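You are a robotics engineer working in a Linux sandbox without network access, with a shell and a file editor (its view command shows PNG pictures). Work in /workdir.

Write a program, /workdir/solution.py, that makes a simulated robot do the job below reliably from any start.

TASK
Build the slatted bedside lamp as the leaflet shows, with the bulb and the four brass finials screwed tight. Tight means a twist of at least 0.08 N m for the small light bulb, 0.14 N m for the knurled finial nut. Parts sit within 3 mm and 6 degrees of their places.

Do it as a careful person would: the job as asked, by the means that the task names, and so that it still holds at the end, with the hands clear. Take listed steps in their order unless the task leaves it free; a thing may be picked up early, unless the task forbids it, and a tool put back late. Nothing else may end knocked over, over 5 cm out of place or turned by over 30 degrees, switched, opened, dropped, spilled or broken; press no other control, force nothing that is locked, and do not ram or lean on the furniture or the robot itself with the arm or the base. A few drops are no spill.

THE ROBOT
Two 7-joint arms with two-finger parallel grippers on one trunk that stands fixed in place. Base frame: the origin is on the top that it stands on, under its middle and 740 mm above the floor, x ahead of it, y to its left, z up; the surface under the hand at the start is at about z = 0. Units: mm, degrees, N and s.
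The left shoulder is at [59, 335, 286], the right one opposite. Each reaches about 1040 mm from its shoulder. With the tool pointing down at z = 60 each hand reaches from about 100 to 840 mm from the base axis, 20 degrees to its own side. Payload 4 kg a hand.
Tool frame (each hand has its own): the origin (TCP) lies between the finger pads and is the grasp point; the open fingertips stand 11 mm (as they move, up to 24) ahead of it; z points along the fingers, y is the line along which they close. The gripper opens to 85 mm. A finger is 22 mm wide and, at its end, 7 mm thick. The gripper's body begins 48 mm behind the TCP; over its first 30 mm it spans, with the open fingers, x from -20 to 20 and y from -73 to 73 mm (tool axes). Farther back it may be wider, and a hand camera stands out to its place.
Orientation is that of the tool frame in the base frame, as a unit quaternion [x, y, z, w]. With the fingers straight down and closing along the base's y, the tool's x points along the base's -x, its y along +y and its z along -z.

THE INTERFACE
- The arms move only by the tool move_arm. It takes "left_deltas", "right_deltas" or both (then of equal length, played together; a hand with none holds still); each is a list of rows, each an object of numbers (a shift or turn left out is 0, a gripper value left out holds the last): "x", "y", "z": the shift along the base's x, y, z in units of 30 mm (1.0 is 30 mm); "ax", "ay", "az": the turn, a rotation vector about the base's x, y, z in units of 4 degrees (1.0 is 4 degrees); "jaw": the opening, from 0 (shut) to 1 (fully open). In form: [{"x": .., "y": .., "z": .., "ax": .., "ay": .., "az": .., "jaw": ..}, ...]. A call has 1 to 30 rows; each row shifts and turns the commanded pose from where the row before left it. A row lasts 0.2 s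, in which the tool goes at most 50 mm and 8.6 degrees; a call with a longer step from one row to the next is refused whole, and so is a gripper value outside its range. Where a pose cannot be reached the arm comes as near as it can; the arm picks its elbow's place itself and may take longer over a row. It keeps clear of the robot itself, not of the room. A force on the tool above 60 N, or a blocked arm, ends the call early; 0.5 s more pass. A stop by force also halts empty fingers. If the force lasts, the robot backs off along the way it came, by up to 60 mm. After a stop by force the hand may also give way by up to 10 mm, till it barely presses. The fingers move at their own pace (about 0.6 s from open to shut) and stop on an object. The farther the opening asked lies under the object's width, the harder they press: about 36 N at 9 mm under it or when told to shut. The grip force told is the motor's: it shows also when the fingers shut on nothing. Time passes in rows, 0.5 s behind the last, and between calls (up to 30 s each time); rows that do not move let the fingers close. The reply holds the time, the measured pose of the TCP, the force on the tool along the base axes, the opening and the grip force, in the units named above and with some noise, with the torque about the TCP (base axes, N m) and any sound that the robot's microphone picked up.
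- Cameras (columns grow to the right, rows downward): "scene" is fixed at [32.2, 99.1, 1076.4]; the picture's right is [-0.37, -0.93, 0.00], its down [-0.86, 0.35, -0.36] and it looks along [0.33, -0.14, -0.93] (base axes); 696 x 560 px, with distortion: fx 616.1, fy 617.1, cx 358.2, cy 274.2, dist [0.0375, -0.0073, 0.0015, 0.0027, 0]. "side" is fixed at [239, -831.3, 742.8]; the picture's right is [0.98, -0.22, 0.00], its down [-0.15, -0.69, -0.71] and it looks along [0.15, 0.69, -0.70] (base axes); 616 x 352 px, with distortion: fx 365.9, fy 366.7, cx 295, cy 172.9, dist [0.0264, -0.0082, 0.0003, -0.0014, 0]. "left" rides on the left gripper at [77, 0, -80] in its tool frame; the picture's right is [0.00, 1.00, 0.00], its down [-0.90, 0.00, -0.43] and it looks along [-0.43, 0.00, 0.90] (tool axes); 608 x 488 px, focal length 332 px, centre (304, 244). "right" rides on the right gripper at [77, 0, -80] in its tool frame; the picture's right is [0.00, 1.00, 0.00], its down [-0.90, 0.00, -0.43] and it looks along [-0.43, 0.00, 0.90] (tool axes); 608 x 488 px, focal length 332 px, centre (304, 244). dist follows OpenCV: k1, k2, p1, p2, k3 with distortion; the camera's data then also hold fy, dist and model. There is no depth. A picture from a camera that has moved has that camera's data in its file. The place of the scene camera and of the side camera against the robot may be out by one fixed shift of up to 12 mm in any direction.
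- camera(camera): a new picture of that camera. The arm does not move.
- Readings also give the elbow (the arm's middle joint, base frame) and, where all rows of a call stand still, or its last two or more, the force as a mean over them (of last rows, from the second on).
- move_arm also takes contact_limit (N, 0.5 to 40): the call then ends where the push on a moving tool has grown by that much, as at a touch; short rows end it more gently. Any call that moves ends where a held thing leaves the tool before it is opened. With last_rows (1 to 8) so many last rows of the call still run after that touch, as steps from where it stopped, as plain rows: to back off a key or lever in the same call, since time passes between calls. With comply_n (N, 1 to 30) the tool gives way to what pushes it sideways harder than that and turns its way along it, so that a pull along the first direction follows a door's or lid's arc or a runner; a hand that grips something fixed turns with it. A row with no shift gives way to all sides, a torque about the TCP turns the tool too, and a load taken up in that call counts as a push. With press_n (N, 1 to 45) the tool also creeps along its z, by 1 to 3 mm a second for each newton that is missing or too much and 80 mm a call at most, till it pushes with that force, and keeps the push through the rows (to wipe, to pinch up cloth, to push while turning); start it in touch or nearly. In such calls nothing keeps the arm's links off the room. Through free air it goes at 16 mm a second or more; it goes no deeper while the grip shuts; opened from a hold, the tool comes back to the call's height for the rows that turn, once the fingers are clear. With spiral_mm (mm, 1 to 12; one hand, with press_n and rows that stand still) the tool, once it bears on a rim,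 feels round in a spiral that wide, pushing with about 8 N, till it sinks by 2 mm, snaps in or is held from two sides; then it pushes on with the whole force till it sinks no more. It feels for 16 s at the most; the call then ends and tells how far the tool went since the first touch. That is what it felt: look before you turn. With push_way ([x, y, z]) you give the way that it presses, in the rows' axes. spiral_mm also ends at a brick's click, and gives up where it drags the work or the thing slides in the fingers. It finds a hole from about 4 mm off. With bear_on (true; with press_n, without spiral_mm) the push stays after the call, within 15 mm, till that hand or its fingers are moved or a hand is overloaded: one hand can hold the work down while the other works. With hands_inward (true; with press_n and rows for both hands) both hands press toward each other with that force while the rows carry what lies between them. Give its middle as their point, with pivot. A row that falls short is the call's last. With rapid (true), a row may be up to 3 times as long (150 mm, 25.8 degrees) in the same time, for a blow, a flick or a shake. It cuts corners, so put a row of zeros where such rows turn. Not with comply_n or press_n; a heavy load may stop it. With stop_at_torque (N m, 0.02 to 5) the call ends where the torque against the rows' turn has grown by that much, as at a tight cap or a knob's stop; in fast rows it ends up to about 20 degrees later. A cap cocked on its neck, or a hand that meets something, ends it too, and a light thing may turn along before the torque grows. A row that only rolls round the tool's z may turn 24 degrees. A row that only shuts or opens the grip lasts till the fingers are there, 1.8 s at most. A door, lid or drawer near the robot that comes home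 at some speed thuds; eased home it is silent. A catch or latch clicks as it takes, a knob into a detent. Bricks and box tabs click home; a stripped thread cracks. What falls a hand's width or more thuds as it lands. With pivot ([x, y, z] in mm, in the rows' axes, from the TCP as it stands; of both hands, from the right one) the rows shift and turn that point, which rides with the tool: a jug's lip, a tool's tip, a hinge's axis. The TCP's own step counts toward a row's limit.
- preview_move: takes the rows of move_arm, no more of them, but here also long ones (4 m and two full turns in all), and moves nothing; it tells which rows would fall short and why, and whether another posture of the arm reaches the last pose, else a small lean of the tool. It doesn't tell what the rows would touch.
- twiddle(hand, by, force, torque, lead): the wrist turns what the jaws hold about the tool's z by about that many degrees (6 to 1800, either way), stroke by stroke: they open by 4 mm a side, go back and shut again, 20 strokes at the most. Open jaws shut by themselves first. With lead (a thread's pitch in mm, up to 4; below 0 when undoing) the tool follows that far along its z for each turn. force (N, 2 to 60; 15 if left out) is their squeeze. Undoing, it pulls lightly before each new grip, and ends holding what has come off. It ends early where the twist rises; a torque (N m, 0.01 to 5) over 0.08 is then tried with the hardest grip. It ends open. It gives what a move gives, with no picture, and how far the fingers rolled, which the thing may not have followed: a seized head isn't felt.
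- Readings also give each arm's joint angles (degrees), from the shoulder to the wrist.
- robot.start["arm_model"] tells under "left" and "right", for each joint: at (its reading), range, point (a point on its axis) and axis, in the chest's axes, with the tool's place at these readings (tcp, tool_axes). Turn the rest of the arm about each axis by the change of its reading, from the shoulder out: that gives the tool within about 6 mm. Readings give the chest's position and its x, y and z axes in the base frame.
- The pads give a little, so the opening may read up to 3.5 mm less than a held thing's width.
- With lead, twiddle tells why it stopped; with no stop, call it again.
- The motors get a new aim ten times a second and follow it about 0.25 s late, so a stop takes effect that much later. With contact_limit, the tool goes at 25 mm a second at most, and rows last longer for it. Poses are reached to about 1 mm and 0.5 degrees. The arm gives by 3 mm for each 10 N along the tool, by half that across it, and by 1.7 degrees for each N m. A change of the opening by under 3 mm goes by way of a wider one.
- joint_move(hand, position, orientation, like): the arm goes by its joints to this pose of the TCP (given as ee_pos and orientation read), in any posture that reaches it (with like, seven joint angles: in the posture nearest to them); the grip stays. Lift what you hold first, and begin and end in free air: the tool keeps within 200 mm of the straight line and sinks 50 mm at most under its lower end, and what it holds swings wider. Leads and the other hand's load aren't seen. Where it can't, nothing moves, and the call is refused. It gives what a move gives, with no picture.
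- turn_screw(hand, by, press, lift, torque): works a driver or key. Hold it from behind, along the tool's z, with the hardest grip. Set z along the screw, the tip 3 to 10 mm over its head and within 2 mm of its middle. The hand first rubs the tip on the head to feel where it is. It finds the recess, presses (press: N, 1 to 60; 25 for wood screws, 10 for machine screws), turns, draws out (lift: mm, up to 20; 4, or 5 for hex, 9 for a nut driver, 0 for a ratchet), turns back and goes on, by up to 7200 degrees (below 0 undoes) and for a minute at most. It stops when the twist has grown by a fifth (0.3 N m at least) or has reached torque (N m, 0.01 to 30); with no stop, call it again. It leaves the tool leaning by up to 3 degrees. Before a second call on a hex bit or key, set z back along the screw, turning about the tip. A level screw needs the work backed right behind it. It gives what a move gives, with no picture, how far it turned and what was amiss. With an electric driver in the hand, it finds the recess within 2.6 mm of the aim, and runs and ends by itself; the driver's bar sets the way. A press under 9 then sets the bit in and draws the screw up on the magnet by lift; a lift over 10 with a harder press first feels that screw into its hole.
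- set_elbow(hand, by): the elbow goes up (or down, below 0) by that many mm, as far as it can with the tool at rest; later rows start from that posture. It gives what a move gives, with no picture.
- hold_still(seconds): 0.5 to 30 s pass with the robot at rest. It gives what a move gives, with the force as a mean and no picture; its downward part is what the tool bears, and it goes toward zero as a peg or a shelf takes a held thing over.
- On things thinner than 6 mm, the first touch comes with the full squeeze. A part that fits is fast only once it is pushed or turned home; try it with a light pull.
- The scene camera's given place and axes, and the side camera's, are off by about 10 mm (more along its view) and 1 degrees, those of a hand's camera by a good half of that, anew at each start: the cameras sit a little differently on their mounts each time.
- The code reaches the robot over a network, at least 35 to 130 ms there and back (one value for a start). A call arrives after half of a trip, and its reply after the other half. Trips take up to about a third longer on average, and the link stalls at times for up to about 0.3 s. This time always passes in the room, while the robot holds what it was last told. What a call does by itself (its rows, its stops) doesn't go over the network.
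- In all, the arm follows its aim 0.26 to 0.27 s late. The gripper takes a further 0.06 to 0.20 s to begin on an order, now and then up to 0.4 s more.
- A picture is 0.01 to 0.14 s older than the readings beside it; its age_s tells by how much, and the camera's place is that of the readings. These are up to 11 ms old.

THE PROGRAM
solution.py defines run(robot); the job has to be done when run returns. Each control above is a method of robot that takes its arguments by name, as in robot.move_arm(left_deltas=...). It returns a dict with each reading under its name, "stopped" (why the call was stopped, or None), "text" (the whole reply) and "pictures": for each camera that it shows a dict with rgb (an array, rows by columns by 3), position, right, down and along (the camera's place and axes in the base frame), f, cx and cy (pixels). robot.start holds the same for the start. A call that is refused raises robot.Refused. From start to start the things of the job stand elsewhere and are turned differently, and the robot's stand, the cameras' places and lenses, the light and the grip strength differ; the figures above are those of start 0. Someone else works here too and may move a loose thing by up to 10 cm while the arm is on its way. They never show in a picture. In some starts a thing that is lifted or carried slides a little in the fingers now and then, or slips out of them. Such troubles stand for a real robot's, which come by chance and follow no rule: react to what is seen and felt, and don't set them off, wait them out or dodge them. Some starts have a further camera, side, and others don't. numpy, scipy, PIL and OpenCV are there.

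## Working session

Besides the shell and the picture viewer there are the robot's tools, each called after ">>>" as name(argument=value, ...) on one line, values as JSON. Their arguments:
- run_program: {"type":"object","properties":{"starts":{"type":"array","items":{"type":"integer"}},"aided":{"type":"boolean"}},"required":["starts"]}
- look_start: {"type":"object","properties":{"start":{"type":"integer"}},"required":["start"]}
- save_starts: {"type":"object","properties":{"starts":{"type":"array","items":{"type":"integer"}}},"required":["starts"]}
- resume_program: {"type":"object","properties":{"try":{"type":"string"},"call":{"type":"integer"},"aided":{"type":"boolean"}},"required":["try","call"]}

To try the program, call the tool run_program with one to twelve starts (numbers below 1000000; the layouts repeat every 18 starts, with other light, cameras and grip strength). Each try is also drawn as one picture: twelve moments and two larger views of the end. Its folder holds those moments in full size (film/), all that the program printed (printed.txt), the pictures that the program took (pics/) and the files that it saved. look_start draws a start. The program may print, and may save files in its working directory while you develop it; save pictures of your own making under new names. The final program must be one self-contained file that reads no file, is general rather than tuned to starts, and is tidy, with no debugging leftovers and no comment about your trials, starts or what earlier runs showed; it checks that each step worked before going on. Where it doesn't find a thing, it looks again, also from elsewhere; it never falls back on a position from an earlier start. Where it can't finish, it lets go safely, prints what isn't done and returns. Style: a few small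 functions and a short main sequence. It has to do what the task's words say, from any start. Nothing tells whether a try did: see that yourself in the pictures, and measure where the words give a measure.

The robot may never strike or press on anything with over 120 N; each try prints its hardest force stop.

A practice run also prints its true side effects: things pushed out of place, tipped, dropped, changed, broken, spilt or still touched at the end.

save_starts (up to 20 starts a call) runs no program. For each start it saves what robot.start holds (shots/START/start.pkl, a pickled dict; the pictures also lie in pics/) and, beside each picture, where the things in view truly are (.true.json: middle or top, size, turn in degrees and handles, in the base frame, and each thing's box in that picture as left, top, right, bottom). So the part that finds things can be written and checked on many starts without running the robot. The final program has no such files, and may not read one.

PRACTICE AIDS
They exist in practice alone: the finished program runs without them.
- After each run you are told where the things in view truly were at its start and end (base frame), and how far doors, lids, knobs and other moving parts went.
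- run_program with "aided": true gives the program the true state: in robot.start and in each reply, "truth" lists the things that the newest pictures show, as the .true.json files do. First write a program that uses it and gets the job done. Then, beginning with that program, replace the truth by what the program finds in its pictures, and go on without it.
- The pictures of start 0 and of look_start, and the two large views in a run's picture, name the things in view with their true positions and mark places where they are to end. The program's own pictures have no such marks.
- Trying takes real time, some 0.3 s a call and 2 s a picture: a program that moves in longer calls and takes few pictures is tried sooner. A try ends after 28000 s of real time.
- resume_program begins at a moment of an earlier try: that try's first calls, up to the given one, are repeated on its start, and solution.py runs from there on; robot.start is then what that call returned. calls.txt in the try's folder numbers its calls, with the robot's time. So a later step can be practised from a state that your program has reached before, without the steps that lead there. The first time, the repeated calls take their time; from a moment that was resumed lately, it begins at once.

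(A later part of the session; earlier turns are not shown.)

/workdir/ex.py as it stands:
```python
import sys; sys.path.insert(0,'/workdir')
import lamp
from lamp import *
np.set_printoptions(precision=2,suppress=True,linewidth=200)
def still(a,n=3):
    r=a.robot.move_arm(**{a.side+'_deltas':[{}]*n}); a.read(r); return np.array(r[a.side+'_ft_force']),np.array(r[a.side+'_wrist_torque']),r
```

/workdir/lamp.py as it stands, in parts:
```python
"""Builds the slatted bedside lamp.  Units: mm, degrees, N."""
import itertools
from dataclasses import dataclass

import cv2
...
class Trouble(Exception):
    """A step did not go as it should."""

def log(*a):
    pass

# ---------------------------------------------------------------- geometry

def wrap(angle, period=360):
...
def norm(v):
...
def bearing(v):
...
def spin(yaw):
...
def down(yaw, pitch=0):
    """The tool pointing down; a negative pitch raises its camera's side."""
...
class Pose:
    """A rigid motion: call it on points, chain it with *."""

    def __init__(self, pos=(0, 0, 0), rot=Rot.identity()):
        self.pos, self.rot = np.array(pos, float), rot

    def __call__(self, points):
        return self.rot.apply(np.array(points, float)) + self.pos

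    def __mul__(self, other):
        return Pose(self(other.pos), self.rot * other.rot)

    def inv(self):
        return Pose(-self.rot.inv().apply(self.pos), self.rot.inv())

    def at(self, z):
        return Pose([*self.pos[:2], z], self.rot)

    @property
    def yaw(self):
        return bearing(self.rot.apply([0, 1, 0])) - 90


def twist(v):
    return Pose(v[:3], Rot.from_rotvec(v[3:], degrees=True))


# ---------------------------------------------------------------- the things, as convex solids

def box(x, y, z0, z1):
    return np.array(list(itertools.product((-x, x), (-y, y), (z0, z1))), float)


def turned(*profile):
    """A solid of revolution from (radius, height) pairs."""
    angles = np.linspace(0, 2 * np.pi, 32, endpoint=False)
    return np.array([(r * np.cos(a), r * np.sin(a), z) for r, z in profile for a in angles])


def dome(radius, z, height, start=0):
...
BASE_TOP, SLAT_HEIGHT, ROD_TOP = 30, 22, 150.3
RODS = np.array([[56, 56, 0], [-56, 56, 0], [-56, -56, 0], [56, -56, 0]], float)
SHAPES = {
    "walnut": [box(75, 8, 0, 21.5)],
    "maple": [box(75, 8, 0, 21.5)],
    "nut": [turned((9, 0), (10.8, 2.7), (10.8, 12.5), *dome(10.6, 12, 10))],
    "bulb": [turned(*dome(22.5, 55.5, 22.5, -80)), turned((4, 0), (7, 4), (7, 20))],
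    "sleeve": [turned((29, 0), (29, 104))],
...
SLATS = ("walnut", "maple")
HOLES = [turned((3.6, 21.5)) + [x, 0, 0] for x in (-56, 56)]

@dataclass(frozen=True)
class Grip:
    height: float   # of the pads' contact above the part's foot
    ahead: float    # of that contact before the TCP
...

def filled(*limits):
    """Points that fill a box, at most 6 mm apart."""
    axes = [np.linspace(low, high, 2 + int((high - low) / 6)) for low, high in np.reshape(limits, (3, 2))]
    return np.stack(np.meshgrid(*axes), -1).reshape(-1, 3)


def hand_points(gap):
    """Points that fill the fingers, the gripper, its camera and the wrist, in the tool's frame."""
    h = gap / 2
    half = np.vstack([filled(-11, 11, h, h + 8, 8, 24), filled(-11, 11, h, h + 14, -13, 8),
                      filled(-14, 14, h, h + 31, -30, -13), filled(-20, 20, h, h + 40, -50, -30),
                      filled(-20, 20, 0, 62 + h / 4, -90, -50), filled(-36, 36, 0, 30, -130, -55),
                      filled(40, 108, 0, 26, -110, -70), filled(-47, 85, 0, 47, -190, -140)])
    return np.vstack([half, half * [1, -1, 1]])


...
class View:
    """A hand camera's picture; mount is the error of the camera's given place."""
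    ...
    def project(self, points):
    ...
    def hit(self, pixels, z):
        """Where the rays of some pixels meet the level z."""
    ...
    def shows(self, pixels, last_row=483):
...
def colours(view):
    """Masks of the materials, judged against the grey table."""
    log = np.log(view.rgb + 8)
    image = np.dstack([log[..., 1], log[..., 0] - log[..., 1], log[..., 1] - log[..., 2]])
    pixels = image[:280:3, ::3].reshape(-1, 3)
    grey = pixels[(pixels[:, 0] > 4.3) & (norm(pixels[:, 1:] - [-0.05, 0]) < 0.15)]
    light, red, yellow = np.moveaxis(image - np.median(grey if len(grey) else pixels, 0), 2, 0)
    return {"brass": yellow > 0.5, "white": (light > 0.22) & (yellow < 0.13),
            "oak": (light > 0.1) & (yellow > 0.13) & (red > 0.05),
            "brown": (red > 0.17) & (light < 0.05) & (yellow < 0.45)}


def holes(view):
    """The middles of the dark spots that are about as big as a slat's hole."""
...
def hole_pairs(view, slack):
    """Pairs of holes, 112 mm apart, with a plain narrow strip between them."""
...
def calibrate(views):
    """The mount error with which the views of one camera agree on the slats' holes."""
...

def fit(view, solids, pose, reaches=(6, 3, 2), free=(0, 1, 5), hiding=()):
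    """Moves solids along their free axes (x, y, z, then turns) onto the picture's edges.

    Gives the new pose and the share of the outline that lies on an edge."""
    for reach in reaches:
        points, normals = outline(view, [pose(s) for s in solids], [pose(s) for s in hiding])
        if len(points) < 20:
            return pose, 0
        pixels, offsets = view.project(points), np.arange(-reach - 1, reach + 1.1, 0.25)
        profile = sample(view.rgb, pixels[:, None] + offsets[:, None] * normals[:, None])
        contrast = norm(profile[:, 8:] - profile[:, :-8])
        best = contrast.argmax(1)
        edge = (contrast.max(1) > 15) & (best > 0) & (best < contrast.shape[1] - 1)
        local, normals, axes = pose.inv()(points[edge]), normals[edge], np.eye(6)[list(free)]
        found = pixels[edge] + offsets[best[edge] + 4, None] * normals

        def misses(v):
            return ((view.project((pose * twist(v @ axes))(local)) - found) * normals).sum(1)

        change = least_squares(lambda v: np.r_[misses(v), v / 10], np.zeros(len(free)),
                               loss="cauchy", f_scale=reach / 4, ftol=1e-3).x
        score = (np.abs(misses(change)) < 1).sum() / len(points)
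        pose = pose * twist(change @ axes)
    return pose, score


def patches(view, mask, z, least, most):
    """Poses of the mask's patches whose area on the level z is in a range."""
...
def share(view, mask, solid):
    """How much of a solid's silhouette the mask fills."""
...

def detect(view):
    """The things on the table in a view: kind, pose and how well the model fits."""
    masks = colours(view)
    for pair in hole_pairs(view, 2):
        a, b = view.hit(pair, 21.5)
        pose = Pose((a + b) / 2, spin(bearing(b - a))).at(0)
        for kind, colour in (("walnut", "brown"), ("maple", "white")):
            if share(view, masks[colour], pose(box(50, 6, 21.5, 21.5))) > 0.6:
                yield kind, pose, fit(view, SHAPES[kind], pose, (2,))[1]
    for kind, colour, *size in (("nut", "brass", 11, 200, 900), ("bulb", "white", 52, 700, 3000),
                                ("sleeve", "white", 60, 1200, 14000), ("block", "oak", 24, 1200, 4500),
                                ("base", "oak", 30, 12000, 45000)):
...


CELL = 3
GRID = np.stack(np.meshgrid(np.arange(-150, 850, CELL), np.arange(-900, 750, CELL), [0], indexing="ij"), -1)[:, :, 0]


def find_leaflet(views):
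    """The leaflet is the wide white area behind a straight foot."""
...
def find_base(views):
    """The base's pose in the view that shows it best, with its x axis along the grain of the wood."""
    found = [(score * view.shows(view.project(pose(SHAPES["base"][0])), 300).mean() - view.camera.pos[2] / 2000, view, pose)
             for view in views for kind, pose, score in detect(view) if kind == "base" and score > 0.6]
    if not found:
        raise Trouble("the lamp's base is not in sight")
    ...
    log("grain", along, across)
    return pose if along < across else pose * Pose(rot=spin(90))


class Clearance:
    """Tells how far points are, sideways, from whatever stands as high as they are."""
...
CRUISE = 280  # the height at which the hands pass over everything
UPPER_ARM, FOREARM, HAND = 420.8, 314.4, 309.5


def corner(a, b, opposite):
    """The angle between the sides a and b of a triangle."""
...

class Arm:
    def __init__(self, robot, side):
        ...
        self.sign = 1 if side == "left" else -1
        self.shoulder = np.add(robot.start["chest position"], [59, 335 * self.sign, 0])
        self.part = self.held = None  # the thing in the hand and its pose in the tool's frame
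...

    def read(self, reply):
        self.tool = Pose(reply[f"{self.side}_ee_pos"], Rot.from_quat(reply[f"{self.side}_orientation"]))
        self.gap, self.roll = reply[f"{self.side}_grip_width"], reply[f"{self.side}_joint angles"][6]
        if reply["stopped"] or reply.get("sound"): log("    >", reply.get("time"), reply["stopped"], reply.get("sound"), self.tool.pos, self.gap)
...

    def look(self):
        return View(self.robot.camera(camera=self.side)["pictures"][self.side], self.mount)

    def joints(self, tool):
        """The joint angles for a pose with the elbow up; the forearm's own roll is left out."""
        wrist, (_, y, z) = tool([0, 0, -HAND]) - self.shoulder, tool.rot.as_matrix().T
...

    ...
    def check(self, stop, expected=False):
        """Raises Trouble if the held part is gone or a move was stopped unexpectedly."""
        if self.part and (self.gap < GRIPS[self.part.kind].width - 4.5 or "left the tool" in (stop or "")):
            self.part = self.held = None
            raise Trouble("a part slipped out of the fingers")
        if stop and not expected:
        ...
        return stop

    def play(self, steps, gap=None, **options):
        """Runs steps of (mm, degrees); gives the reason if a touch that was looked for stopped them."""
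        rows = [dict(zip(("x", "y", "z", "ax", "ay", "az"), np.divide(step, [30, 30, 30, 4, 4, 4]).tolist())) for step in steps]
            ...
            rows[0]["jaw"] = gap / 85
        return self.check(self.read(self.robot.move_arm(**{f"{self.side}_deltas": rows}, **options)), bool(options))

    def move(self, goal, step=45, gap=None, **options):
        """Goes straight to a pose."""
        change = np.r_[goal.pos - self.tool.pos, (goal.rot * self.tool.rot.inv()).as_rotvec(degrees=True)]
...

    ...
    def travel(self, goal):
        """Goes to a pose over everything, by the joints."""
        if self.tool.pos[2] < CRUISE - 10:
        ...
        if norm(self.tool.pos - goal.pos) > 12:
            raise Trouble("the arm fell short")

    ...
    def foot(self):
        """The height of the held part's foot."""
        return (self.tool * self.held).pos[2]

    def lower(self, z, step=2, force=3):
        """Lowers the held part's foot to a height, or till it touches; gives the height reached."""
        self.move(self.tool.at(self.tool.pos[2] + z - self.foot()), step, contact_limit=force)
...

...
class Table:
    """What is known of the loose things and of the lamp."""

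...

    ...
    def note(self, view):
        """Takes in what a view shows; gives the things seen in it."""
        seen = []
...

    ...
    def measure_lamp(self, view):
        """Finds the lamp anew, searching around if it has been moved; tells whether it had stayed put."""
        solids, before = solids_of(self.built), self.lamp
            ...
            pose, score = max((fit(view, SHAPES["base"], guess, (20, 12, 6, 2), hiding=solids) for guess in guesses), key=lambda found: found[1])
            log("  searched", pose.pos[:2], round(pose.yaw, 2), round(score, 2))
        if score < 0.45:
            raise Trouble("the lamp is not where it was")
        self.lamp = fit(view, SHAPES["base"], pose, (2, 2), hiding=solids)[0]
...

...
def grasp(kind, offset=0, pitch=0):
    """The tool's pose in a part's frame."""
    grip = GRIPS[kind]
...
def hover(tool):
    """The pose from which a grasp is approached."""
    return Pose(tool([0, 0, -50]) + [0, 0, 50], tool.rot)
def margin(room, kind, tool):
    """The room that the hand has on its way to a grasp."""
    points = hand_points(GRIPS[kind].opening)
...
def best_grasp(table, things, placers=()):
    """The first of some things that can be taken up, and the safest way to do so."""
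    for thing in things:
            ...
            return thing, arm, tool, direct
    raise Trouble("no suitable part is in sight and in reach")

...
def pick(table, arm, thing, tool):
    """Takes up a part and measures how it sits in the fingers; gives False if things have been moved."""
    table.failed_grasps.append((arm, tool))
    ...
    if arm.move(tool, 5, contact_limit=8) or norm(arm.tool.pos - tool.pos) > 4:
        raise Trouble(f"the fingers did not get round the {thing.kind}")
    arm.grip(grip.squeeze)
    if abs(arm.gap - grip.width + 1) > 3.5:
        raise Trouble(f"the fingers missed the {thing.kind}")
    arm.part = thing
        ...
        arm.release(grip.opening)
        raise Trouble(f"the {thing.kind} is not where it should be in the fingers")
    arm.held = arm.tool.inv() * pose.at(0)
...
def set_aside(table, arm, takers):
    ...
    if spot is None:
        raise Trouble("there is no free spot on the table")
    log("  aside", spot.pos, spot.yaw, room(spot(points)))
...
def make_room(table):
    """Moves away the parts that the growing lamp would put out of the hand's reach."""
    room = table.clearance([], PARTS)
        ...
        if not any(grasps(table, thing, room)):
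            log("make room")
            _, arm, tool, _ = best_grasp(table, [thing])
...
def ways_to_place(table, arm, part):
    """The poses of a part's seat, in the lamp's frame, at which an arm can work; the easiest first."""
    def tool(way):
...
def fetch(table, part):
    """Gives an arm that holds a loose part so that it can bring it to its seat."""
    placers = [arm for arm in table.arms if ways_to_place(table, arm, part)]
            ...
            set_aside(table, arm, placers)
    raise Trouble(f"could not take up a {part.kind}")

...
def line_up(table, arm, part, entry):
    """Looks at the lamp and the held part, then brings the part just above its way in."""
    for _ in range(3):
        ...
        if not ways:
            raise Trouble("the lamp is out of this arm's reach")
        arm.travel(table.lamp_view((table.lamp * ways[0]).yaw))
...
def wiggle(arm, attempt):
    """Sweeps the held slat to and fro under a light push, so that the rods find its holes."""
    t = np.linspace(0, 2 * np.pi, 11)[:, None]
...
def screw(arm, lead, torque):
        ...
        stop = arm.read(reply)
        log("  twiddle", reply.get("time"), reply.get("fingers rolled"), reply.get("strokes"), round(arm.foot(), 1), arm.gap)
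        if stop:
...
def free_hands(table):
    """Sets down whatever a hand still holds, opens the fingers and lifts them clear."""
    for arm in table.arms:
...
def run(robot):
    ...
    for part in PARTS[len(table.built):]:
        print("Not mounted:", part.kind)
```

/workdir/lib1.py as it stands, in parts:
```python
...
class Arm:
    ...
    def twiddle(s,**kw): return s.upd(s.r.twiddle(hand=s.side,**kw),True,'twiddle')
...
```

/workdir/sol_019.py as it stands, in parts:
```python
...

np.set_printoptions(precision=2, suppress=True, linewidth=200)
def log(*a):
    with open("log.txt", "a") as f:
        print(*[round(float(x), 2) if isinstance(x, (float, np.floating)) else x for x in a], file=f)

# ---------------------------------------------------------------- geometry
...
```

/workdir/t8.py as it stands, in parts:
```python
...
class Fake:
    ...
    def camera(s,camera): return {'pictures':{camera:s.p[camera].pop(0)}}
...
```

View /workdir/v/a.png

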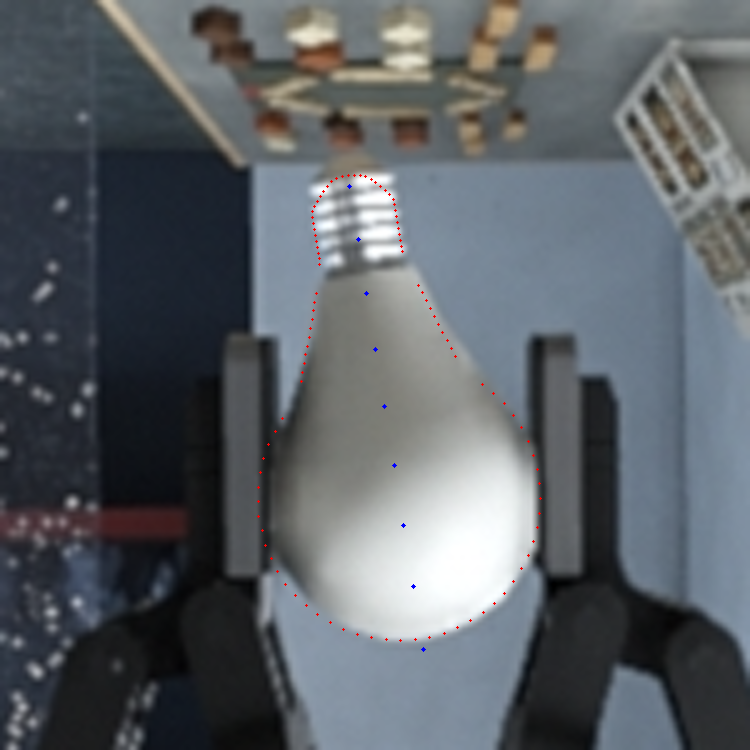

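```bash
cd /workdir && cat > edit1.py <<'E'
s=open('lamp_v2.py').read()
def rep(a,b,n=1):
    global s
    assert s.count(a)>=1,a
    if n==1: assert s.count(a)==1,(s.count(a),a)
    s=s.replace(a,b)
def between(a,b,new):
    global s
    i=s.index(a); j=s.index(b,i) if b else len(s)
    s=s[:i]+new+s[j:]
rep('import itertools\n','import itertools\nimport re\n')
rep('''def twist(v):
    return Pose(v[:3], Rot.from_rotvec(v[3:], degrees=True))
''','''    @property
    def tilt(self):
        """The angle between the z axis and straight down."""
        return np.degrees(np.arccos(np.clip(-self.rot.apply([0, 0, 1])[2], -1, 1)))


X, Y, Z, ROLL, PITCH, YAW = np.eye(6)


def twist(v):
    """The pose for a sum of multiples of X, Y, Z, ROLL, PITCH and YAW."""
    return Pose(v[:3], Rot.from_rotvec(v[3:], degrees=True))
''')
rep('''- 90


    @property''','''- 90

    @property''')
rep('def turned(*profile)','def lathe(*profile)'); rep('turned(','lathe(',0)
rep('[lathe(*dome(22.5, 55.5, 22.5, -80)), lathe((4, 0), (7, 4), (7, 20))]','[lathe((7.3, 20), (19.5, 46), *dome(22, 56, 22, -10)), lathe((4, 0), (7, 4), (7, 20))]')
between('\n\n@dataclass(frozen=True)','def filled','''UPRIGHT = Pose()
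LYING = {  # how the parts rest when they have fallen over
    "walnut": twist(10.75 * Y + 8 * Z + 90 * ROLL),
    "maple": twist(10.75 * Y + 8 * Z + 90 * ROLL),
    "nut": twist(-11 * X + 10.8 * Z + 90 * PITCH),
    "bulb": twist(-50 * X + 4 * Z + 71 * PITCH),
    "sleeve": twist(-52 * X + 29 * Z + 90 * PITCH),
}


@dataclass(frozen=True)
class Grip:
    height: float   # of the pads' contact above the part's foot
    ahead: float    # of that contact before the TCP
    back: float     # this far back, the fingertips are just clear of the part
    play: float     # the fingers open this much wider than the part
    squeeze: float  # and are told to close this much under its width


GRIPS = {
    "walnut": Grip(14, 16, 30, 12, 15),
    "maple": Grip(14, 16, 30, 12, 15),
    "nut": Grip(10, 17.5, 30, 14, 15),
    "bulb": Grip(55.5, -3, 55, 18, 8),
    "sleeve": Grip(88, 12, 38, 18, 8),
}


@dataclass(eq=False)
class Thing:
    kind: str
    pose: Pose           # of the spot that it rests on
    lying: bool = False
    quality: float = 0   # of the best sighting

    @property
    def shape(self):
        return [LYING[self.kind](solid) if self.lying else solid for solid in SHAPES[self.kind]]

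    @property
    def width(self):
        return np.ptp(self.shape[0][:, 1])

    @property
    def opening(self):
        return self.width + GRIPS[self.kind].play

    @property
    def symmetry(self):
        """A turn on the spot that leaves it as it is."""
        return 180 if self.kind in SLATS else 360 if self.lying else 90 if self.kind == "block" else 1


def solids_of(things):
    return [thing.pose(solid) for thing in things for solid in thing.shape]


''')
rep('def hand_points(gap)','@functools.cache\ndef hand_points(gap)'); rep('import itertools\n','import functools\nimport itertools\n')
rep('''    log = np.log(view.rgb + 8)
    image = np.dstack([log[..., 1], log[..., 0] - log[..., 1], log[..., 1] - log[..., 2]])''','''    r, g, b = np.moveaxis(np.log(view.rgb + 8), 2, 0)
    image = np.dstack([g, r - g, g - b])''')
rep('free=(0, 1, 5), hiding','free=(X, Y, YAW), hiding')
rep('along their free axes (x, y, z, then turns) onto','along their free axes onto')
rep('local, normals, axes = pose.inv()(points[edge]), normals[edge], np.eye(6)[list(free)]','local, normals, axes = pose.inv()(points[edge]), normals[edge], np.array(free)')
between('def detect(view)','\n\nCELL = 3','''LOOKS = {  # a thing's colour, the least and greatest area of its patch, and the patch's height if it is upright
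    "nut": ("brass", 200, 900, 11),
    "bulb": ("white", 700, 3000, 52),
    "sleeve": ("white", 1200, 14000, 60),
    "block": ("oak", 1200, 4500, 24),
    "base": ("oak", 12000, 45000, 30),
    "walnut": ("brown", 2000, 7000, None),
    "maple": ("white", 2000, 7000, None),
}


def guesses(view, mask, kind, fallen):
    """The things of one kind that the patches of a mask may be."""
    _, least, most, z = LOOKS[kind]
    if z:
        yield from (Thing(kind, pose) for pose in patches(view, mask, z, least, most))
    if fallen:
        for pose in patches(view, mask, Thing(kind, UPRIGHT, True).width / 2, least, most):
            yield from (Thing(kind, pose * twist(yaw * YAW), True) for yaw in range(0, 360, 45 if kind == "nut" else 90))


def detect(view, fallen=()):
    """The things on the table in a view, each with how well its model fits; only the fallen kinds may be lying."""
    masks = colours(view)
    for pair in hole_pairs(view, 2):
        a, b = view.hit(pair, 21.5)
        pose = Pose((a + b) / 2, spin(bearing(b - a))).at(0)
        for kind in SLATS:
            if share(view, masks[LOOKS[kind][0]], pose(box(50, 6, 21.5, 21.5))) > 0.6:
                yield Thing(kind, pose), fit(view, SHAPES[kind], pose, (2,))[1]
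    for kind, (colour, *_) in LOOKS.items():
        for thing in guesses(view, masks[colour], kind, kind in fallen):
            thing.pose, score = fit(view, thing.shape, thing.pose, (3, 2) if kind == "nut" else (14, 8, 4, 2))
            if share(view, masks[colour], thing.pose(thing.shape[0])) > 0.25:
                yield thing, score
''')
between('    found = [(score * view.shows','    if not found','''    found = [(score * view.shows(view.project(thing.pose(thing.shape[0])), 300).mean() - view.camera.pos[2] / 2000,
              view, thing.pose) for view in views for thing, score in detect(view) if thing.kind == "base" and score > 0.6]
''')
rep('pose * Pose(rot=spin(90))','pose * twist(90 * YAW)')
between('class Arm:',None,open('tail.py').read())
open('lamp.py','w').write(s)
E
cat > tail.py <<'E'
class Arm:
    def __init__(self, robot, side):
        self.robot, self.side, self.mount = robot, side, np.zeros(6)
        self.sign = 1 if side == "left" else -1
        self.shoulder = np.add(robot.start["chest position"], [59, 335 * self.sign, 0])
        self.part = self.held = None  # the thing in the hand and its pose in the tool's frame
        self.read(robot.start)

    def read(self, reply):
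        """Takes in a reply's readings; gives the reason if the call was stopped."""
        self.tool = Pose(reply[f"{self.side}_ee_pos"], Rot.from_quat(reply[f"{self.side}_orientation"]))
        self.gap = reply[f"{self.side}_grip_width"]
        log.time = reply.get("time", log.time)
        if reply["stopped"] and "changed by as" not in reply["stopped"] or reply.get("sound"): log("    >", (reply["stopped"] or "")[:75], reply.get("sound"), self.tool.pos, self.gap)
        return reply["stopped"]

    def joints(self, tool):
        """The joint angles for a pose with the elbow up; the forearm's own roll is left out."""
        wrist, (_, y, z) = tool([0, 0, -HAND]) - self.shoulder, tool.rot.as_matrix().T
        lean = np.degrees(np.arccos(wrist[2] / norm(wrist))) - corner(UPPER_ARM, norm(wrist), FOREARM)
        elbow = 180 - corner(UPPER_ARM, FOREARM, norm(wrist))
        forearm = Rot.from_euler("yz", [lean + elbow, bearing(wrist)], degrees=True).apply([0, 0, 1])
        hinge = np.cross(forearm, z)
        roll = wrap(180 + self.sign * bearing([hinge @ y, np.cross(hinge, y) @ z]))
        return np.array([-self.sign * bearing(wrist), lean, 0, elbow, 0, np.degrees(np.arccos(forearm @ z)), roll])

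    def reaches(self, tool):
        """Whether the tool can get to a pose from the cruising height above it, without the arm meeting the trunk."""
        if norm(np.linspace(self.shoulder, tool([0, 0, -HAND]))[:, :2]).min() < 115:
            return False
        postures = (self.joints(tool.at(z)) for z in (tool.pos[2], tool.pos[2] + 60, CRUISE))
        return all(19 < q[3] < 142 and q[5] < 112 and abs(q[6]) < 160 for q in postures)

    def check(self, stop, expected=False):
        """Raises Trouble if the held part is gone or a move was stopped unexpectedly."""
        if self.part and (self.gap < self.part.width - 4.5 or "left the tool" in (stop or "")):
            self.part = self.held = None
            raise Trouble("a part slipped out of the fingers")
        if stop and not expected:
            raise Trouble(stop)
        return stop

    def play(self, steps, gap=None, **options):
        """Runs steps of (mm, degrees); gives the reason if a touch that was looked for stopped them."""
        rows = [dict(zip(("x", "y", "z", "ax", "ay", "az"), np.divide(step, [30, 30, 30, 4, 4, 4]).tolist())) for step in steps]
        if gap is not None:
            rows[0]["jaw"] = min(gap / 85, 1)
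        return self.check(self.read(self.robot.move_arm(**{f"{self.side}_deltas": rows}, **options)), bool(options))

    def move(self, goal, step=45, **options):
        """Goes straight to a pose."""
        change = np.r_[goal.pos - self.tool.pos, (goal.rot * self.tool.rot.inv()).as_rotvec(degrees=True)]
        count = min(30, int(max(norm(change[:3]) / step, norm(change[3:]) / 8)) + 1)
        return self.play([change / count] * count, **options)

    def ease(self, goal, force):
        """Goes to a pose in ever shorter stages, which is precise; tells whether a touch stopped it."""
        return any(self.move(goal * twist(-back * Z), 5, contact_limit=force) for back in (17, 8, 3, 0))

    def travel(self, goal):
        """Goes to a pose over everything, by the joints."""
        if self.tool.pos[2] < CRUISE - 10:
            self.move(self.tool.at(CRUISE))
        above = goal.at(max(goal.pos[2], CRUISE))
        try:
            reply = self.robot.joint_move(hand=self.side, position=above.pos.tolist(),
                                          orientation=above.rot.as_quat().tolist(), like=self.joints(above).tolist())
        except self.robot.Refused as refusal:
            raise Trouble(refusal)
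        self.check(self.read(reply))
        if goal.pos[2] < CRUISE:
            self.move(goal)
        if norm(self.tool.pos - goal.pos) > 12:
            raise Trouble("the arm fell short")

    def park(self):
        home = Pose([300, 620 * self.sign, 330], down(180 * self.sign))
        if norm(self.tool.pos - home.pos) > 30:
            self.travel(home)

    def grip(self, gap):
        self.play([STILL], gap)

    def clamp(self, thing):
        """Closes the fingers on a part."""
        self.grip(thing.width - GRIPS[thing.kind].squeeze)
        if abs(self.gap - thing.width + 0.5) > 3.5:
            raise Trouble(f"the fingers missed the {thing.kind}")
        self.part = thing

    def release(self, gap=None):
        gap, self.part, self.held = gap or self.part.opening, None, None
        self.grip(gap)

    def foot(self):
        """The height of the held part's foot."""
        return (self.tool * self.held).pos[2]

    def lower(self, z, step=2, force=3):
        """Lowers the held part's foot to a height, or till it touches; gives the height reached."""
        self.move(self.tool.at(self.tool.pos[2] + z - self.foot()), step, contact_limit=force)
        log("  lower", round(z, 1), round(self.foot(), 1))
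        return self.foot()

    def look(self):
        """A picture from the hand's camera, once the arm has settled."""
        self.play([STILL])
        return View(self.robot.camera(camera=self.side)["pictures"][self.side], self.mount)

    def measure(self, view, thing, pose, free):
        """Fits a part that is near the fingers to a picture."""
        if thing.kind in SLATS and not thing.lying:
            return fit(view, HOLES, pose, free=free)
        fingers = [self.tool(box(12, 10, -50, 24) + side * (self.gap / 2 + 9) * Y[:3]) for side in (-1, 1)]
        return fit(view, thing.shape, pose, free=free, hiding=[pose.inv()(finger) for finger in fingers])

    def follow_slide(self, view):
        """Measures how far the held part has slid down or tilted between the pads."""
        lever, pose = np.radians(GRIPS[self.part.kind].height), self.tool * self.held
        free = [Z, PITCH - lever * X, ROLL + lever * Y][:{"nut": 1, "sleeve": 1, "bulb": 3}.get(self.part.kind, 2)]
        fits = [self.measure(view, self.part, pose * twist(v), free) for v in (STILL, *np.multiply(free, 6), *np.multiply(free, -6))]
        found, score = max(fits, key=lambda f: f[1] - norm(f[0].pos - pose.pos) / 50)
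        log("  slide", self.gap, (pose.inv() * found).pos, (pose.inv() * found).rot.as_rotvec(degrees=True), score)
        if score > 0.45:
            self.held = self.tool.inv() * found


# ---------------------------------------------------------------- the table

SURVEY = [(400, 90, 310, 40, -5), (350, 280, 300, 80, 0), (270, 110, 330, 130, -15), (460, 200, 380, 170, -20),
          (320, 300, 290, 190, -5), (370, 250, 300, 280, -10), (330, 450, 360, 210, -15)]  # x, y, z, yaw, pitch


class Table:
    """What is known of the loose things and of the lamp."""

    def __init__(self, robot):
        self.arms = [Arm(robot, side) for side in ("left", "right")]
        self.things, self.fixed, self.failed_grasps = [], [], []
        self.fallen = set()  # the kinds of which one may have fallen over
        self.lamp, self.built = None, []

    def other(self, arm):
        return self.arms[arm is self.arms[0]]

    def survey(self, turn):
        """Looks the whole table over with both hands' cameras; turn varies the views."""
        views = []
        for arm in self.arms:
            self.other(arm).park()
            arm.grip(85)
            for x, y, z, yaw, pitch in SURVEY:
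                arm.travel(Pose([x, y * arm.sign, z], down((yaw + turn) * arm.sign, pitch)))
                views.append(arm.look())
            if not arm.mount.any():
                arm.mount = calibrate(views[-len(SURVEY):])
        self.things, self.fixed = [], self.fixed or [find_leaflet(views), Thing("robot", UPRIGHT)]
        self.lamp = self.lamp or find_base(views)
        for view in views:
            self.note(view)
        log("survey", self.lamp.pos, self.lamp.yaw, len(self.things), " ".join(f"{t.kind[:2]}{'L' * t.lying}{t.pose.pos[:2].round()}" for t in self.things))

    def lamp_solids(self, built):
        return [self.lamp(solid) for solid in SHAPES["base"] + solids_of(built)]

    def is_loose(self, view, thing):
        """Whether a sighting is neither a picture on the leaflet nor a bit of the lamp."""
        x, y, _ = self.fixed[0].pose.inv()(thing.pose.pos)
        pixel = view.project(thing.pose(thing.shape[0])).mean(0)
        hulls = (cv2.convexHull(np.float32(view.project(solid))) for solid in self.lamp_solids(self.built))
        on_lamp = any(cv2.pointPolygonTest(hull, tuple(pixel), True) > -3 for hull in hulls)
        return not (on_lamp or thing.kind == "base" or thing.pose.pos[0] > 800 or (x > 0 and abs(y) < 210))

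    def note(self, view):
        """Takes in what a view shows; gives the things seen in it."""
        seen = []
        for new, score in sorted(detect(view, self.fallen), key=lambda found: 0.2 * found[0].lying - found[1] if found[0].kind in SLATS else -found[1]):
            if score < (0.5 if new.kind == "nut" else 0.7) or not self.is_loose(view, new):
                continue
            thing = next((t for t in self.things if t.kind == new.kind and norm(t.pose.pos - new.pose.pos) < 20), new)
            if thing is new:
                self.things.append(new)
                if self.fallen or self.built: log("  new", new.kind, new.lying, new.pose.pos, score)
            quality = score / norm(view.camera.pos - new.pose.pos)
            if thing not in seen and quality > min(thing.quality, 1 / 300):
                thing.lying, thing.quality = new.lying, quality
                thing.pose = Pose(new.pose.pos, spin(thing.pose.yaw + wrap(new.pose.yaw - thing.pose.yaw, thing.symmetry)))
            seen.append(thing)
        return seen

    def clearance(self, but=None):
        """The room between everything but one loose thing."""
        others = [thing for thing in self.things if thing is not but]
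        return Clearance(solids_of(others + self.fixed) + self.lamp_solids(self.built))

    def lamp_view(self, yaw):
        return Pose(self.lamp.pos + spin(yaw).apply([25, 0, CRUISE]), down(yaw))

    def measure_lamp(self, view):
        """Finds the lamp anew, searching around if it has been moved; tells whether it had stayed put."""
        solids, before = solids_of(self.built), self.lamp
        pose, score = fit(view, SHAPES["base"] + solids, before, (8, 4, 2))
        log("  lamp", pose.pos[:2], round(pose.yaw, 2), round(score, 2))
        if score < 0.45:
            starts = (before * Pose([x, y, 0]) for x, y in itertools.product(range(-100, 101, 25), repeat=2))
            fits = (fit(view, SHAPES["base"], start, (20, 12, 6, 2), hiding=solids) for start in starts)
            pose, score = max(fits, key=lambda found: found[1])
            log("  searched", pose.pos[:2], round(pose.yaw, 2), round(score, 2))
        if score < 0.45:
            raise Trouble("the lamp is not where it was")
        self.lamp = fit(view, SHAPES["base"], pose, (2, 2), hiding=solids)[0]
        return norm(self.lamp.pos - before.pos) < 10


# ---------------------------------------------------------------- picking up and putting down

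def grasp(kind, offset=0, pitch=0):
    """The tool's pose in a part's frame."""
    grip = GRIPS[kind]
    return Pose([offset, 0, grip.height + 7 * abs(np.sin(np.radians(pitch)))], down(0, pitch)) * twist(-grip.ahead * Z)


def holds(thing):
    """The tool's poses that hold a part, relative to the spot that it rests on, each with its offset and pitch."""
    if thing.kind in SLATS:
        frame, step, offsets = UPRIGHT, 180, (0, -10, 10, -30, 30, -50, 50)
    elif thing.lying:
        frame, step, offsets = LYING[thing.kind], 180, (0, -3, 3)
    else:
        frame, step, offsets = UPRIGHT, 15, (0,)
    for yaw, offset, pitch in itertools.product(range(0, 360, step), offsets, (0, -15, 15, -30, 30, -40, 40, -50, -60)):
        hold = frame * twist(yaw * YAW) * grasp(thing.kind, offset, pitch)
        if hold.tilt < 61:
            yield hold, offset, pitch


def hover(tool):
    """The pose from which a grasp is approached."""
    return Pose(tool([0, 0, -50]) + [0, 0, 50], tool.rot)


def margin(room, thing, tool):
    """The room that the hand has on its way to a grasp."""
    points = hand_points(thing.opening)
    swept = np.vstack([tool(points), hover(tool)(points)])
    return room(swept) if swept[:, 2].min() > 2 else 0


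def grasps(table, thing, room, placers=()):
    """The ways to take up a part as (cost, arm, hold, direct); direct ones need no second grasp from the table."""
    for hold, offset, pitch in holds(thing):
        tool = thing.pose * hold
        arms = [arm for arm in table.arms if arm.reaches(tool) and arm.reaches(hover(tool))]
        free = margin(room, thing, tool) if arms else 0
        for arm in arms * int(free >= 3):
            direct = pitch == 0 and abs(offset) <= 10 and (arm in placers or thing.lying)
            failures = sum(a is arm and norm(t([50, 0, -200]) - tool([50, 0, -200])) < 30 for a, t in table.failed_grasps)
            awkward = max(abs(pitch), hold.tilt) + abs(offset) / 3 + abs(arm.joints(tool)[6]) / 50 + norm(tool.pos - arm.shoulder) / 100
            yield 60 * (not direct) + 80 * failures + 2000 / min(free, 25) ** 2 + awkward, arm, hold, direct


def best_grasp(table, things, placers=()):
    """The first of some things that can be taken up, and the safest way to do so."""
    for thing in things:
        options = list(grasps(table, thing, table.clearance(thing), placers))
        if options:
            log("plan", thing.kind + "L" * thing.lying, thing.pose.pos[:2].round(), *(lambda c, a, h, d: (a.side, round((thing.pose * h).yaw), d, round(c), h.pos.round(), round(h.tilt), margin(table.clearance(thing), thing, thing.pose * h)))(*min(options, key=lambda o: o[0])))
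            return thing, *min(options, key=lambda option: option[0])[1:]
    raise Trouble("no suitable part is in sight and in reach")


def still_there(table, arm, thing, hold):
    """Takes a close look at a part and corrects its pose; tells whether the planned grasp still stands."""
    before, lying, view = thing.pose, thing.lying, arm.look()
    seen = thing in table.note(view)
    pose, score = arm.measure(view, thing, thing.pose, (X, Y, YAW) if thing.symmetry > 1 else (X, Y))
    log("  seen", seen, thing.lying, (before.inv() * pose).pos[:2], wrap(pose.yaw - before.yaw), score)
    if score > 0.45:
        thing.pose = pose
    elif not seen:
        table.things.remove(thing)
        return False
    unmoved = thing.lying == lying and norm(thing.pose.pos - before.pos) < 6 and abs(wrap(thing.pose.yaw - before.yaw)) < 10
    return unmoved and margin(table.clearance(thing), thing, thing.pose * hold) >= 2


def approach(table, arm, thing, hold):
    """Brings the open fingers just over a part; if things have been moved, backs off, looks round and gives False."""
    table.other(arm).park()
    arm.grip(thing.opening)
    arm.travel(hover(thing.pose * hold))
    if still_there(table, arm, thing, hold):
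        touched = arm.move(thing.pose * hold * twist(-GRIPS[thing.kind].back * Z), 5, contact_limit=8)
        if not touched and still_there(table, arm, thing, hold):
            return True
    arm.move(arm.tool.at(CRUISE))
    table.note(arm.look())
    return False


def pick(table, arm, thing, hold):
    """Takes up a part and measures how it sits in the fingers; gives False if things have been moved."""
    table.failed_grasps.append((arm, thing.pose * hold))
    if not approach(table, arm, thing, hold):
        return False
    if arm.ease(thing.pose * hold, 8):
        raise Trouble(f"the fingers did not get round the {thing.kind}")
    log("  at", ((thing.pose * hold).inv() * arm.tool).pos)
    arm.clamp(thing)
    yaw = arm.tool.yaw + wrap(180 * round((thing.pose.yaw - arm.tool.yaw) / 180), thing.symmetry)
    centred = Pose(arm.tool(arm.tool.inv()(thing.pose.pos) * [1, 0, 1]), spin(yaw)).at(0)
    pose, score = arm.measure(arm.look(), thing, centred, (X, Y, YAW) if thing.kind in SLATS else (X, Y))
    log("  held", arm.gap, (centred.inv() * pose).pos[:2], wrap(pose.yaw - centred.yaw), score)
    if score < 0.3:
        arm.release()
        raise Trouble(f"the {thing.kind} is not where it should be in the fingers")
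    if thing.lying and thing.kind not in SLATS:  # a round part comes upright as the hand turns
        pose, thing.lying = pose * LYING[thing.kind], False
    arm.held = arm.tool.inv() * pose
    table.things.remove(thing)
    table.failed_grasps.pop()
    arm.move(hover(arm.tool), 20)
    return True


def free_spot(table, arm, takers):
    """A roomy spot on which the arm can put its part down and from which one of the takers can pick it."""
    room, hand, (x, y, _) = table.clearance(), arm.held.inv(), np.ptp(arm.part.shape[0], axis=0) / 2
    points = np.vstack([hand(hand_points(arm.part.opening))[::7], filled(-x, x, -y, y, 0, 0)])
    places = [p for p in itertools.product(range(150, 560, 30), range(-450, 331, 30), [0])
              if room(np.array([p])) > 35 and norm(p - table.lamp.pos) > 170]
    spots = [Pose(place, spin(yaw)) for place in places for yaw in range(0, 360, 45)]
    for spot in sorted(spots, key=lambda spot: norm(spot.pos - arm.tool.pos) / 20 - 2 * min(room(spot(points)), 35)):
        if arm.reaches(spot * hand) and any(t.reaches(spot * grasp(arm.part.kind)) and norm(spot.pos - t.shoulder) > 410 for t in takers):
            log("  aside", spot.pos, spot.yaw, room(spot(points)))
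            return spot
    raise Trouble("there is no free spot on the table")


def set_aside(table, arm, takers):
    """Puts the held part down where one of the takers can pick it."""
    spot = free_spot(table, arm, takers)
    table.other(arm).park()
    arm.travel(spot.at(50) * arm.held.inv())
    arm.follow_slide(arm.look())
    arm.move(spot.at(25) * arm.held.inv(), 5, contact_limit=3)
    arm.lower(-6)
    table.things.append(Thing(arm.part.kind, (arm.tool * arm.held).at(0), arm.part.lying))
    arm.release()
    arm.move(hover(arm.tool), 20)


def hand_over(table, giver):
    """Rights a slat that lay on its side: the other hand takes it by its narrow sides and puts it down."""
    taker, slat = table.other(giver), Thing(giver.part.kind, UPRIGHT)
    giver.travel(Pose([400, 0, 340]) * twist(-45 * giver.sign * ROLL) * twist(180 * YAW) * giver.held.inv())
    upright = twist(8 * Z - 90 * giver.sign * ROLL) * twist(-10.75 * Z)
    hold = grasp(slat.kind, -55)
    taker.grip(slat.opening)
    taker.travel(giver.tool * giver.held * upright * hold * twist(-120 * Z))
    taker.move(giver.tool * giver.held * upright * hold * twist(-40 * Z))
    if taker.ease(giver.tool * giver.held * upright * hold, 8):
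        raise Trouble("the other hand did not get round the slat")
    taker.clamp(slat)
    taker.held = taker.tool.inv() * giver.tool * giver.held * upright
    log("  taken", taker.gap, (hold * taker.held).pos)
    giver.release()
    giver.move(giver.tool * twist(-120 * Z))
    set_aside(table, taker, table.arms)


def make_room(table):
    """Moves away the parts that the growing lamp would put out of the hand's reach."""
    later = Clearance(solids_of(table.fixed) + table.lamp_solids(PARTS))
    for thing in [t for t in table.things if t.kind in GRIPS and norm(t.pose.pos - table.lamp.pos) < 200]:
        if not any(grasps(table, thing, later)) and any(grasps(table, thing, table.clearance(thing))):
            log("make room")
            _, arm, hold, _ = best_grasp(table, [thing])
            if pick(table, arm, thing, hold):
                set_aside(table, arm, table.arms)


def ways_to_place(table, arm, part):
    """The poses of a part's seat, in the lamp's frame, at which an arm can work; the easiest first."""
    def tool(way):
        pose = table.lamp * way * grasp(part.kind)
        return pose.at(max(LOWEST, pose.pos[2]))
    ways = [part.pose * twist(yaw * YAW) for yaw in range(0, 360, max(part.symmetry, 90))]
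    ways = [way for way in ways if arm.reaches(tool(way)) and arm.reaches(table.lamp_view(tool(way).yaw))]
    return sorted(ways, key=lambda way: abs(arm.joints(tool(way))[6]))


def fetch(table, part):
    """Gives an arm that holds a loose part so that it can bring it to its seat."""
    placers = [arm for arm in table.arms if ways_to_place(table, arm, part)]
    for _ in range(8):
        things = [thing for thing in table.things if thing.kind == part.kind]
        things.sort(key=lambda thing: (thing.quality > 0, norm(thing.pose.pos - table.lamp.pos)))
        thing, arm, hold, direct = best_grasp(table, things, placers)
        if not pick(table, arm, thing, hold):
            continue
        if not direct:
            set_aside(table, arm, placers)
        elif thing.lying:
            hand_over(table, arm)
        else:
            return arm
    raise Trouble(f"could not take up a {part.kind}")


# ---------------------------------------------------------------- assembling

LOWEST = 123     # with the TCP any lower over a slat's seat, the hand would meet the sleeve
SHOULDER = 136   # below their threads the rods are thicker
PARTS = [Thing("bulb", Pose([0, 0, 39])), Thing("sleeve", Pose([0, 0, BASE_TOP])),
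         *(Thing(SLATS[layer % 2], twist(90 * layer * YAW) * Pose([0, side, BASE_TOP + layer * SLAT_HEIGHT]))
           for layer in range(5) for side in (-56, 56)),
         *(Thing("nut", Pose(rod).at(BASE_TOP + 5 * SLAT_HEIGHT)) for rod in RODS)]  # in the leaflet's order
WAYS_IN = {"bulb": (56, 47), "sleeve": (36, 30), "nut": (ROD_TOP, 146)}  # the foot's height at the rim and once it is in
THREADS = {"bulb": (2.8, 0.08), "nut": (1, 0.14)}  # the lead and the twist that is tight


def line_up(table, arm, part, rim):
    """Looks at the lamp and the held part, then brings the part just above its way in."""
    arm.move(arm.tool.at(arm.tool.pos[2] + max(0, 165 - arm.foot())), 5, contact_limit=5)
    for _ in range(3):
        ways = ways_to_place(table, arm, part)
        if not ways:
            raise Trouble("the lamp is out of this arm's reach")
        arm.travel(table.lamp_view((table.lamp * ways[0]).yaw))
        view = arm.look()
        if table.measure_lamp(view):
            break
    arm.follow_slide(view)
    log("  before", seat_score(table, view, part))
    goal = table.lamp * ways[0]
    arm.move(goal.at(max(arm.foot() - 50, 175)) * arm.held.inv())
    arm.ease(goal.at(rim + 3) * arm.held.inv(), 4)
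    log("  lined", (goal.inv() * arm.tool * arm.held).pos[:2], (goal.inv() * arm.tool * arm.held).rot.as_rotvec(degrees=True), arm.foot())
    return goal


def wiggle(arm, attempt):
    """Sweeps the held slat to and fro under a light push, so that the rods find its holes."""
    t = np.linspace(0, 2 * np.pi, 11)[:, None]
    sweep, rock = np.r_[spin(70 * attempt).apply([3.5, 0, 0]), 0, 0, 0], 1.2 * (-1) ** attempt * YAW
    arm.play(np.diff(np.sin(t) * sweep + np.sin(2 * t) * rock, axis=0), press_n=3)


def thread_slat(table, arm, part):
    """Threads a slat onto two rods and tells whether it went down; the upper layers press the lower ones home."""
    goal, seat = line_up(table, arm, part, ROD_TOP), part.pose.pos[2]
    floor = max(seat, LOWEST - arm.tool.pos[2] + arm.foot())
    for attempt in range(10):
        threaded = arm.foot() < SHOULDER - 4 or arm.lower(SHOULDER - 6) < SHOULDER - 4
        if threaded and arm.lower(floor - (4 if floor == seat else 0), 4, 8 + attempt) < floor + 1.5 + attempt / 3:
            return True
        if arm.foot() > ROD_TOP - 2:
            arm.move(goal.at(arm.foot()) * arm.held.inv())
        wiggle(arm, attempt)
    return False


def insert(table, arm, part):
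    """Brings a round part down to where it rests in or on its counterpart; tells whether it got there."""
    rim, depth = WAYS_IN[part.kind]
    line_up(table, arm, part, rim)
    if arm.lower(depth - 4) > depth + 2:
        arm.play([STILL] * 3, press_n=5, spiral_mm=3)
        log("  spiral", arm.foot())
    return abs(arm.foot() - depth) < 3


def square_up(arm):
    """Grips an inserted part anew if the fingers are not along its axis."""
    part, pose = arm.part, arm.tool * arm.held
    if arm.tool.tilt > 2:
        log("  square", arm.tool.tilt)
        pose = Pose(pose.pos, spin(pose.yaw))
        arm.release()
        arm.move(pose * grasp(part.kind), 2)
        arm.clamp(part)
        arm.held = arm.tool.inv() * pose


def screw(arm, part):
    """Turns an inserted part till it is well over the twist that is tight, and has gone most of its thread."""
    (lead, tight), rolled = THREADS[part.kind], 0
    travel = WAYS_IN[part.kind][1] - part.pose.pos[2]
    square_up(arm)
    arm.play([STILL] * 3, press_n=5)
    log("  pressed", arm.foot())
    arm.part = None
    for _ in range(6):
        reply = arm.robot.twiddle(hand=arm.side, by=1800, force=15, lead=lead, torque=tight + 0.045)
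        stop, rolled = arm.read(reply) or "", rolled + reply["fingers rolled"]
        log("  twiddle", reply.get("fingers rolled"), round(arm.foot(), 1), arm.gap)
        slipped_at = re.search(r"slip, at about ([\d.]+)", stop)
        if "rose to the torque" in stop or slipped_at and float(slipped_at[1]) > tight + 0.02:
            if rolled / 360 * lead > travel / 2:
                return
            break
    raise Trouble(f"the {part.kind} does not screw home")


def seat_score(table, view, part):
    """How well a view shows a part in its place; a slat may yet hang higher on its rods."""
    others = [solid for solid in table.lamp_solids([p for p in table.built if p is not part])]
    rises = np.arange(0, max(1, 100 - part.pose.pos[2]), 6) if part.kind in SLATS else [0]
    poses = [table.lamp * part.pose * twist(rise * Z) for rise in rises]
    return [round(fit(view, part.shape, pose, (3, 2), hiding=[pose.inv()(solid) for solid in others])[1], 2) for pose in poses]


def mount(table, part):
    arm = fetch(table, part)
    put_in = thread_slat if part.kind in SLATS else insert
    if not any(put_in(table, arm, part) for _ in range(3)):
        raise Trouble(f"the {part.kind} does not go into its place")
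    if part.kind in THREADS:
        screw(arm, part)
    arm.release(part.width + (12 if part.kind in THREADS else 9))
    table.built.append(part)
    arm.move(arm.tool.at(CRUISE))
    arm.move(table.lamp_view(arm.tool.yaw))
    view = arm.look()
    table.measure_lamp(view)
    log("  check", seat_score(table, view, part))


def free_hands(table):
    """Sets down whatever a hand still holds, opens the fingers and lifts them clear."""
    for arm in sorted(table.arms, key=lambda arm: arm.part is not None):
        if arm.part:
            arm.move(arm.tool.at(arm.tool.pos[2] + max(0, 165 - arm.foot())), 5, contact_limit=5)
            set_aside(table, arm, table.arms)
        elif arm.tool.pos[2] < CRUISE - 10:
            arm.grip(arm.gap + 10)
            arm.move(arm.tool.at(CRUISE))


def build_next(table, attempt):
    """One attempt at the next part; it starts with a fresh look at the table unless all has gone well."""
    count = len(table.built)
    try:
        if attempt or not table.lamp:
            free_hands(table)
            table.survey(20 * (attempt % 3) - 10 * (attempt > 0))
        make_room(table)
        mount(table, PARTS[count])
    except Trouble as trouble:
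        log("TROUBLE", trouble)
        table.fallen.add(PARTS[count].kind)
    return len(table.built) > count


def run(robot):
    table = Table(robot)
    for _ in PARTS:
        if not any(build_next(table, attempt) for attempt in range(6)):
            break
    free_hands(table)
    for arm in table.arms:
        arm.park()
    for part in PARTS[len(table.built):]:
        print("Not mounted:", part.kind)
E
python edit1.py && python - <<'E'
s=open('/workdir/lamp.py').read()
s=s.replace("UPPER_ARM, FOREARM, HAND = 420.8, 314.4, 309.5\n","UPPER_ARM, FOREARM, HAND = 420.8, 314.4, 309.5\nSTILL = np.zeros(6)\n")
s=s.replace("def log(*a):\n    pass\n","def log(*a):\n    pass\nlog.time = 0\n")
open('/workdir/lamp.py','w').write(s)
E
cat > mk.py <<'E'
# builds solution.py from lamp.py; with "dev", log() writes to log.txt; extra files are appended
import sys,re
s=open('/workdir/lamp.py').read()
if 'dev' in sys.argv:
    s=s.replace('''def log(*a):
    pass
''','''np.set_printoptions(precision=2, suppress=True, linewidth=200)
def log(*a):
    with open("log.txt", "a") as f:
        print(*[round(float(x), 2) if isinstance(x, (float, np.floating)) else x for x in a], *([f"@{log.time}"] if a[0] in ("plan", "TROUBLE") else []), file=f)
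''')
    for f in sys.argv[2:]: s+='\n\n'+open(f).read()
else:
    s=s.replace('def log(*a):\n    pass\nlog.time = 0\n\n','')
    s=''.join(l for l in s.splitlines(True) if not re.search(r'(^\s*|: )log[(.]',l))
open('/workdir/solution.py','w').write(s)
E
python -c "import lamp" && python --version && wc -l lamp.py
```

```text
Python 3.13.15
1010 lamp.py
```

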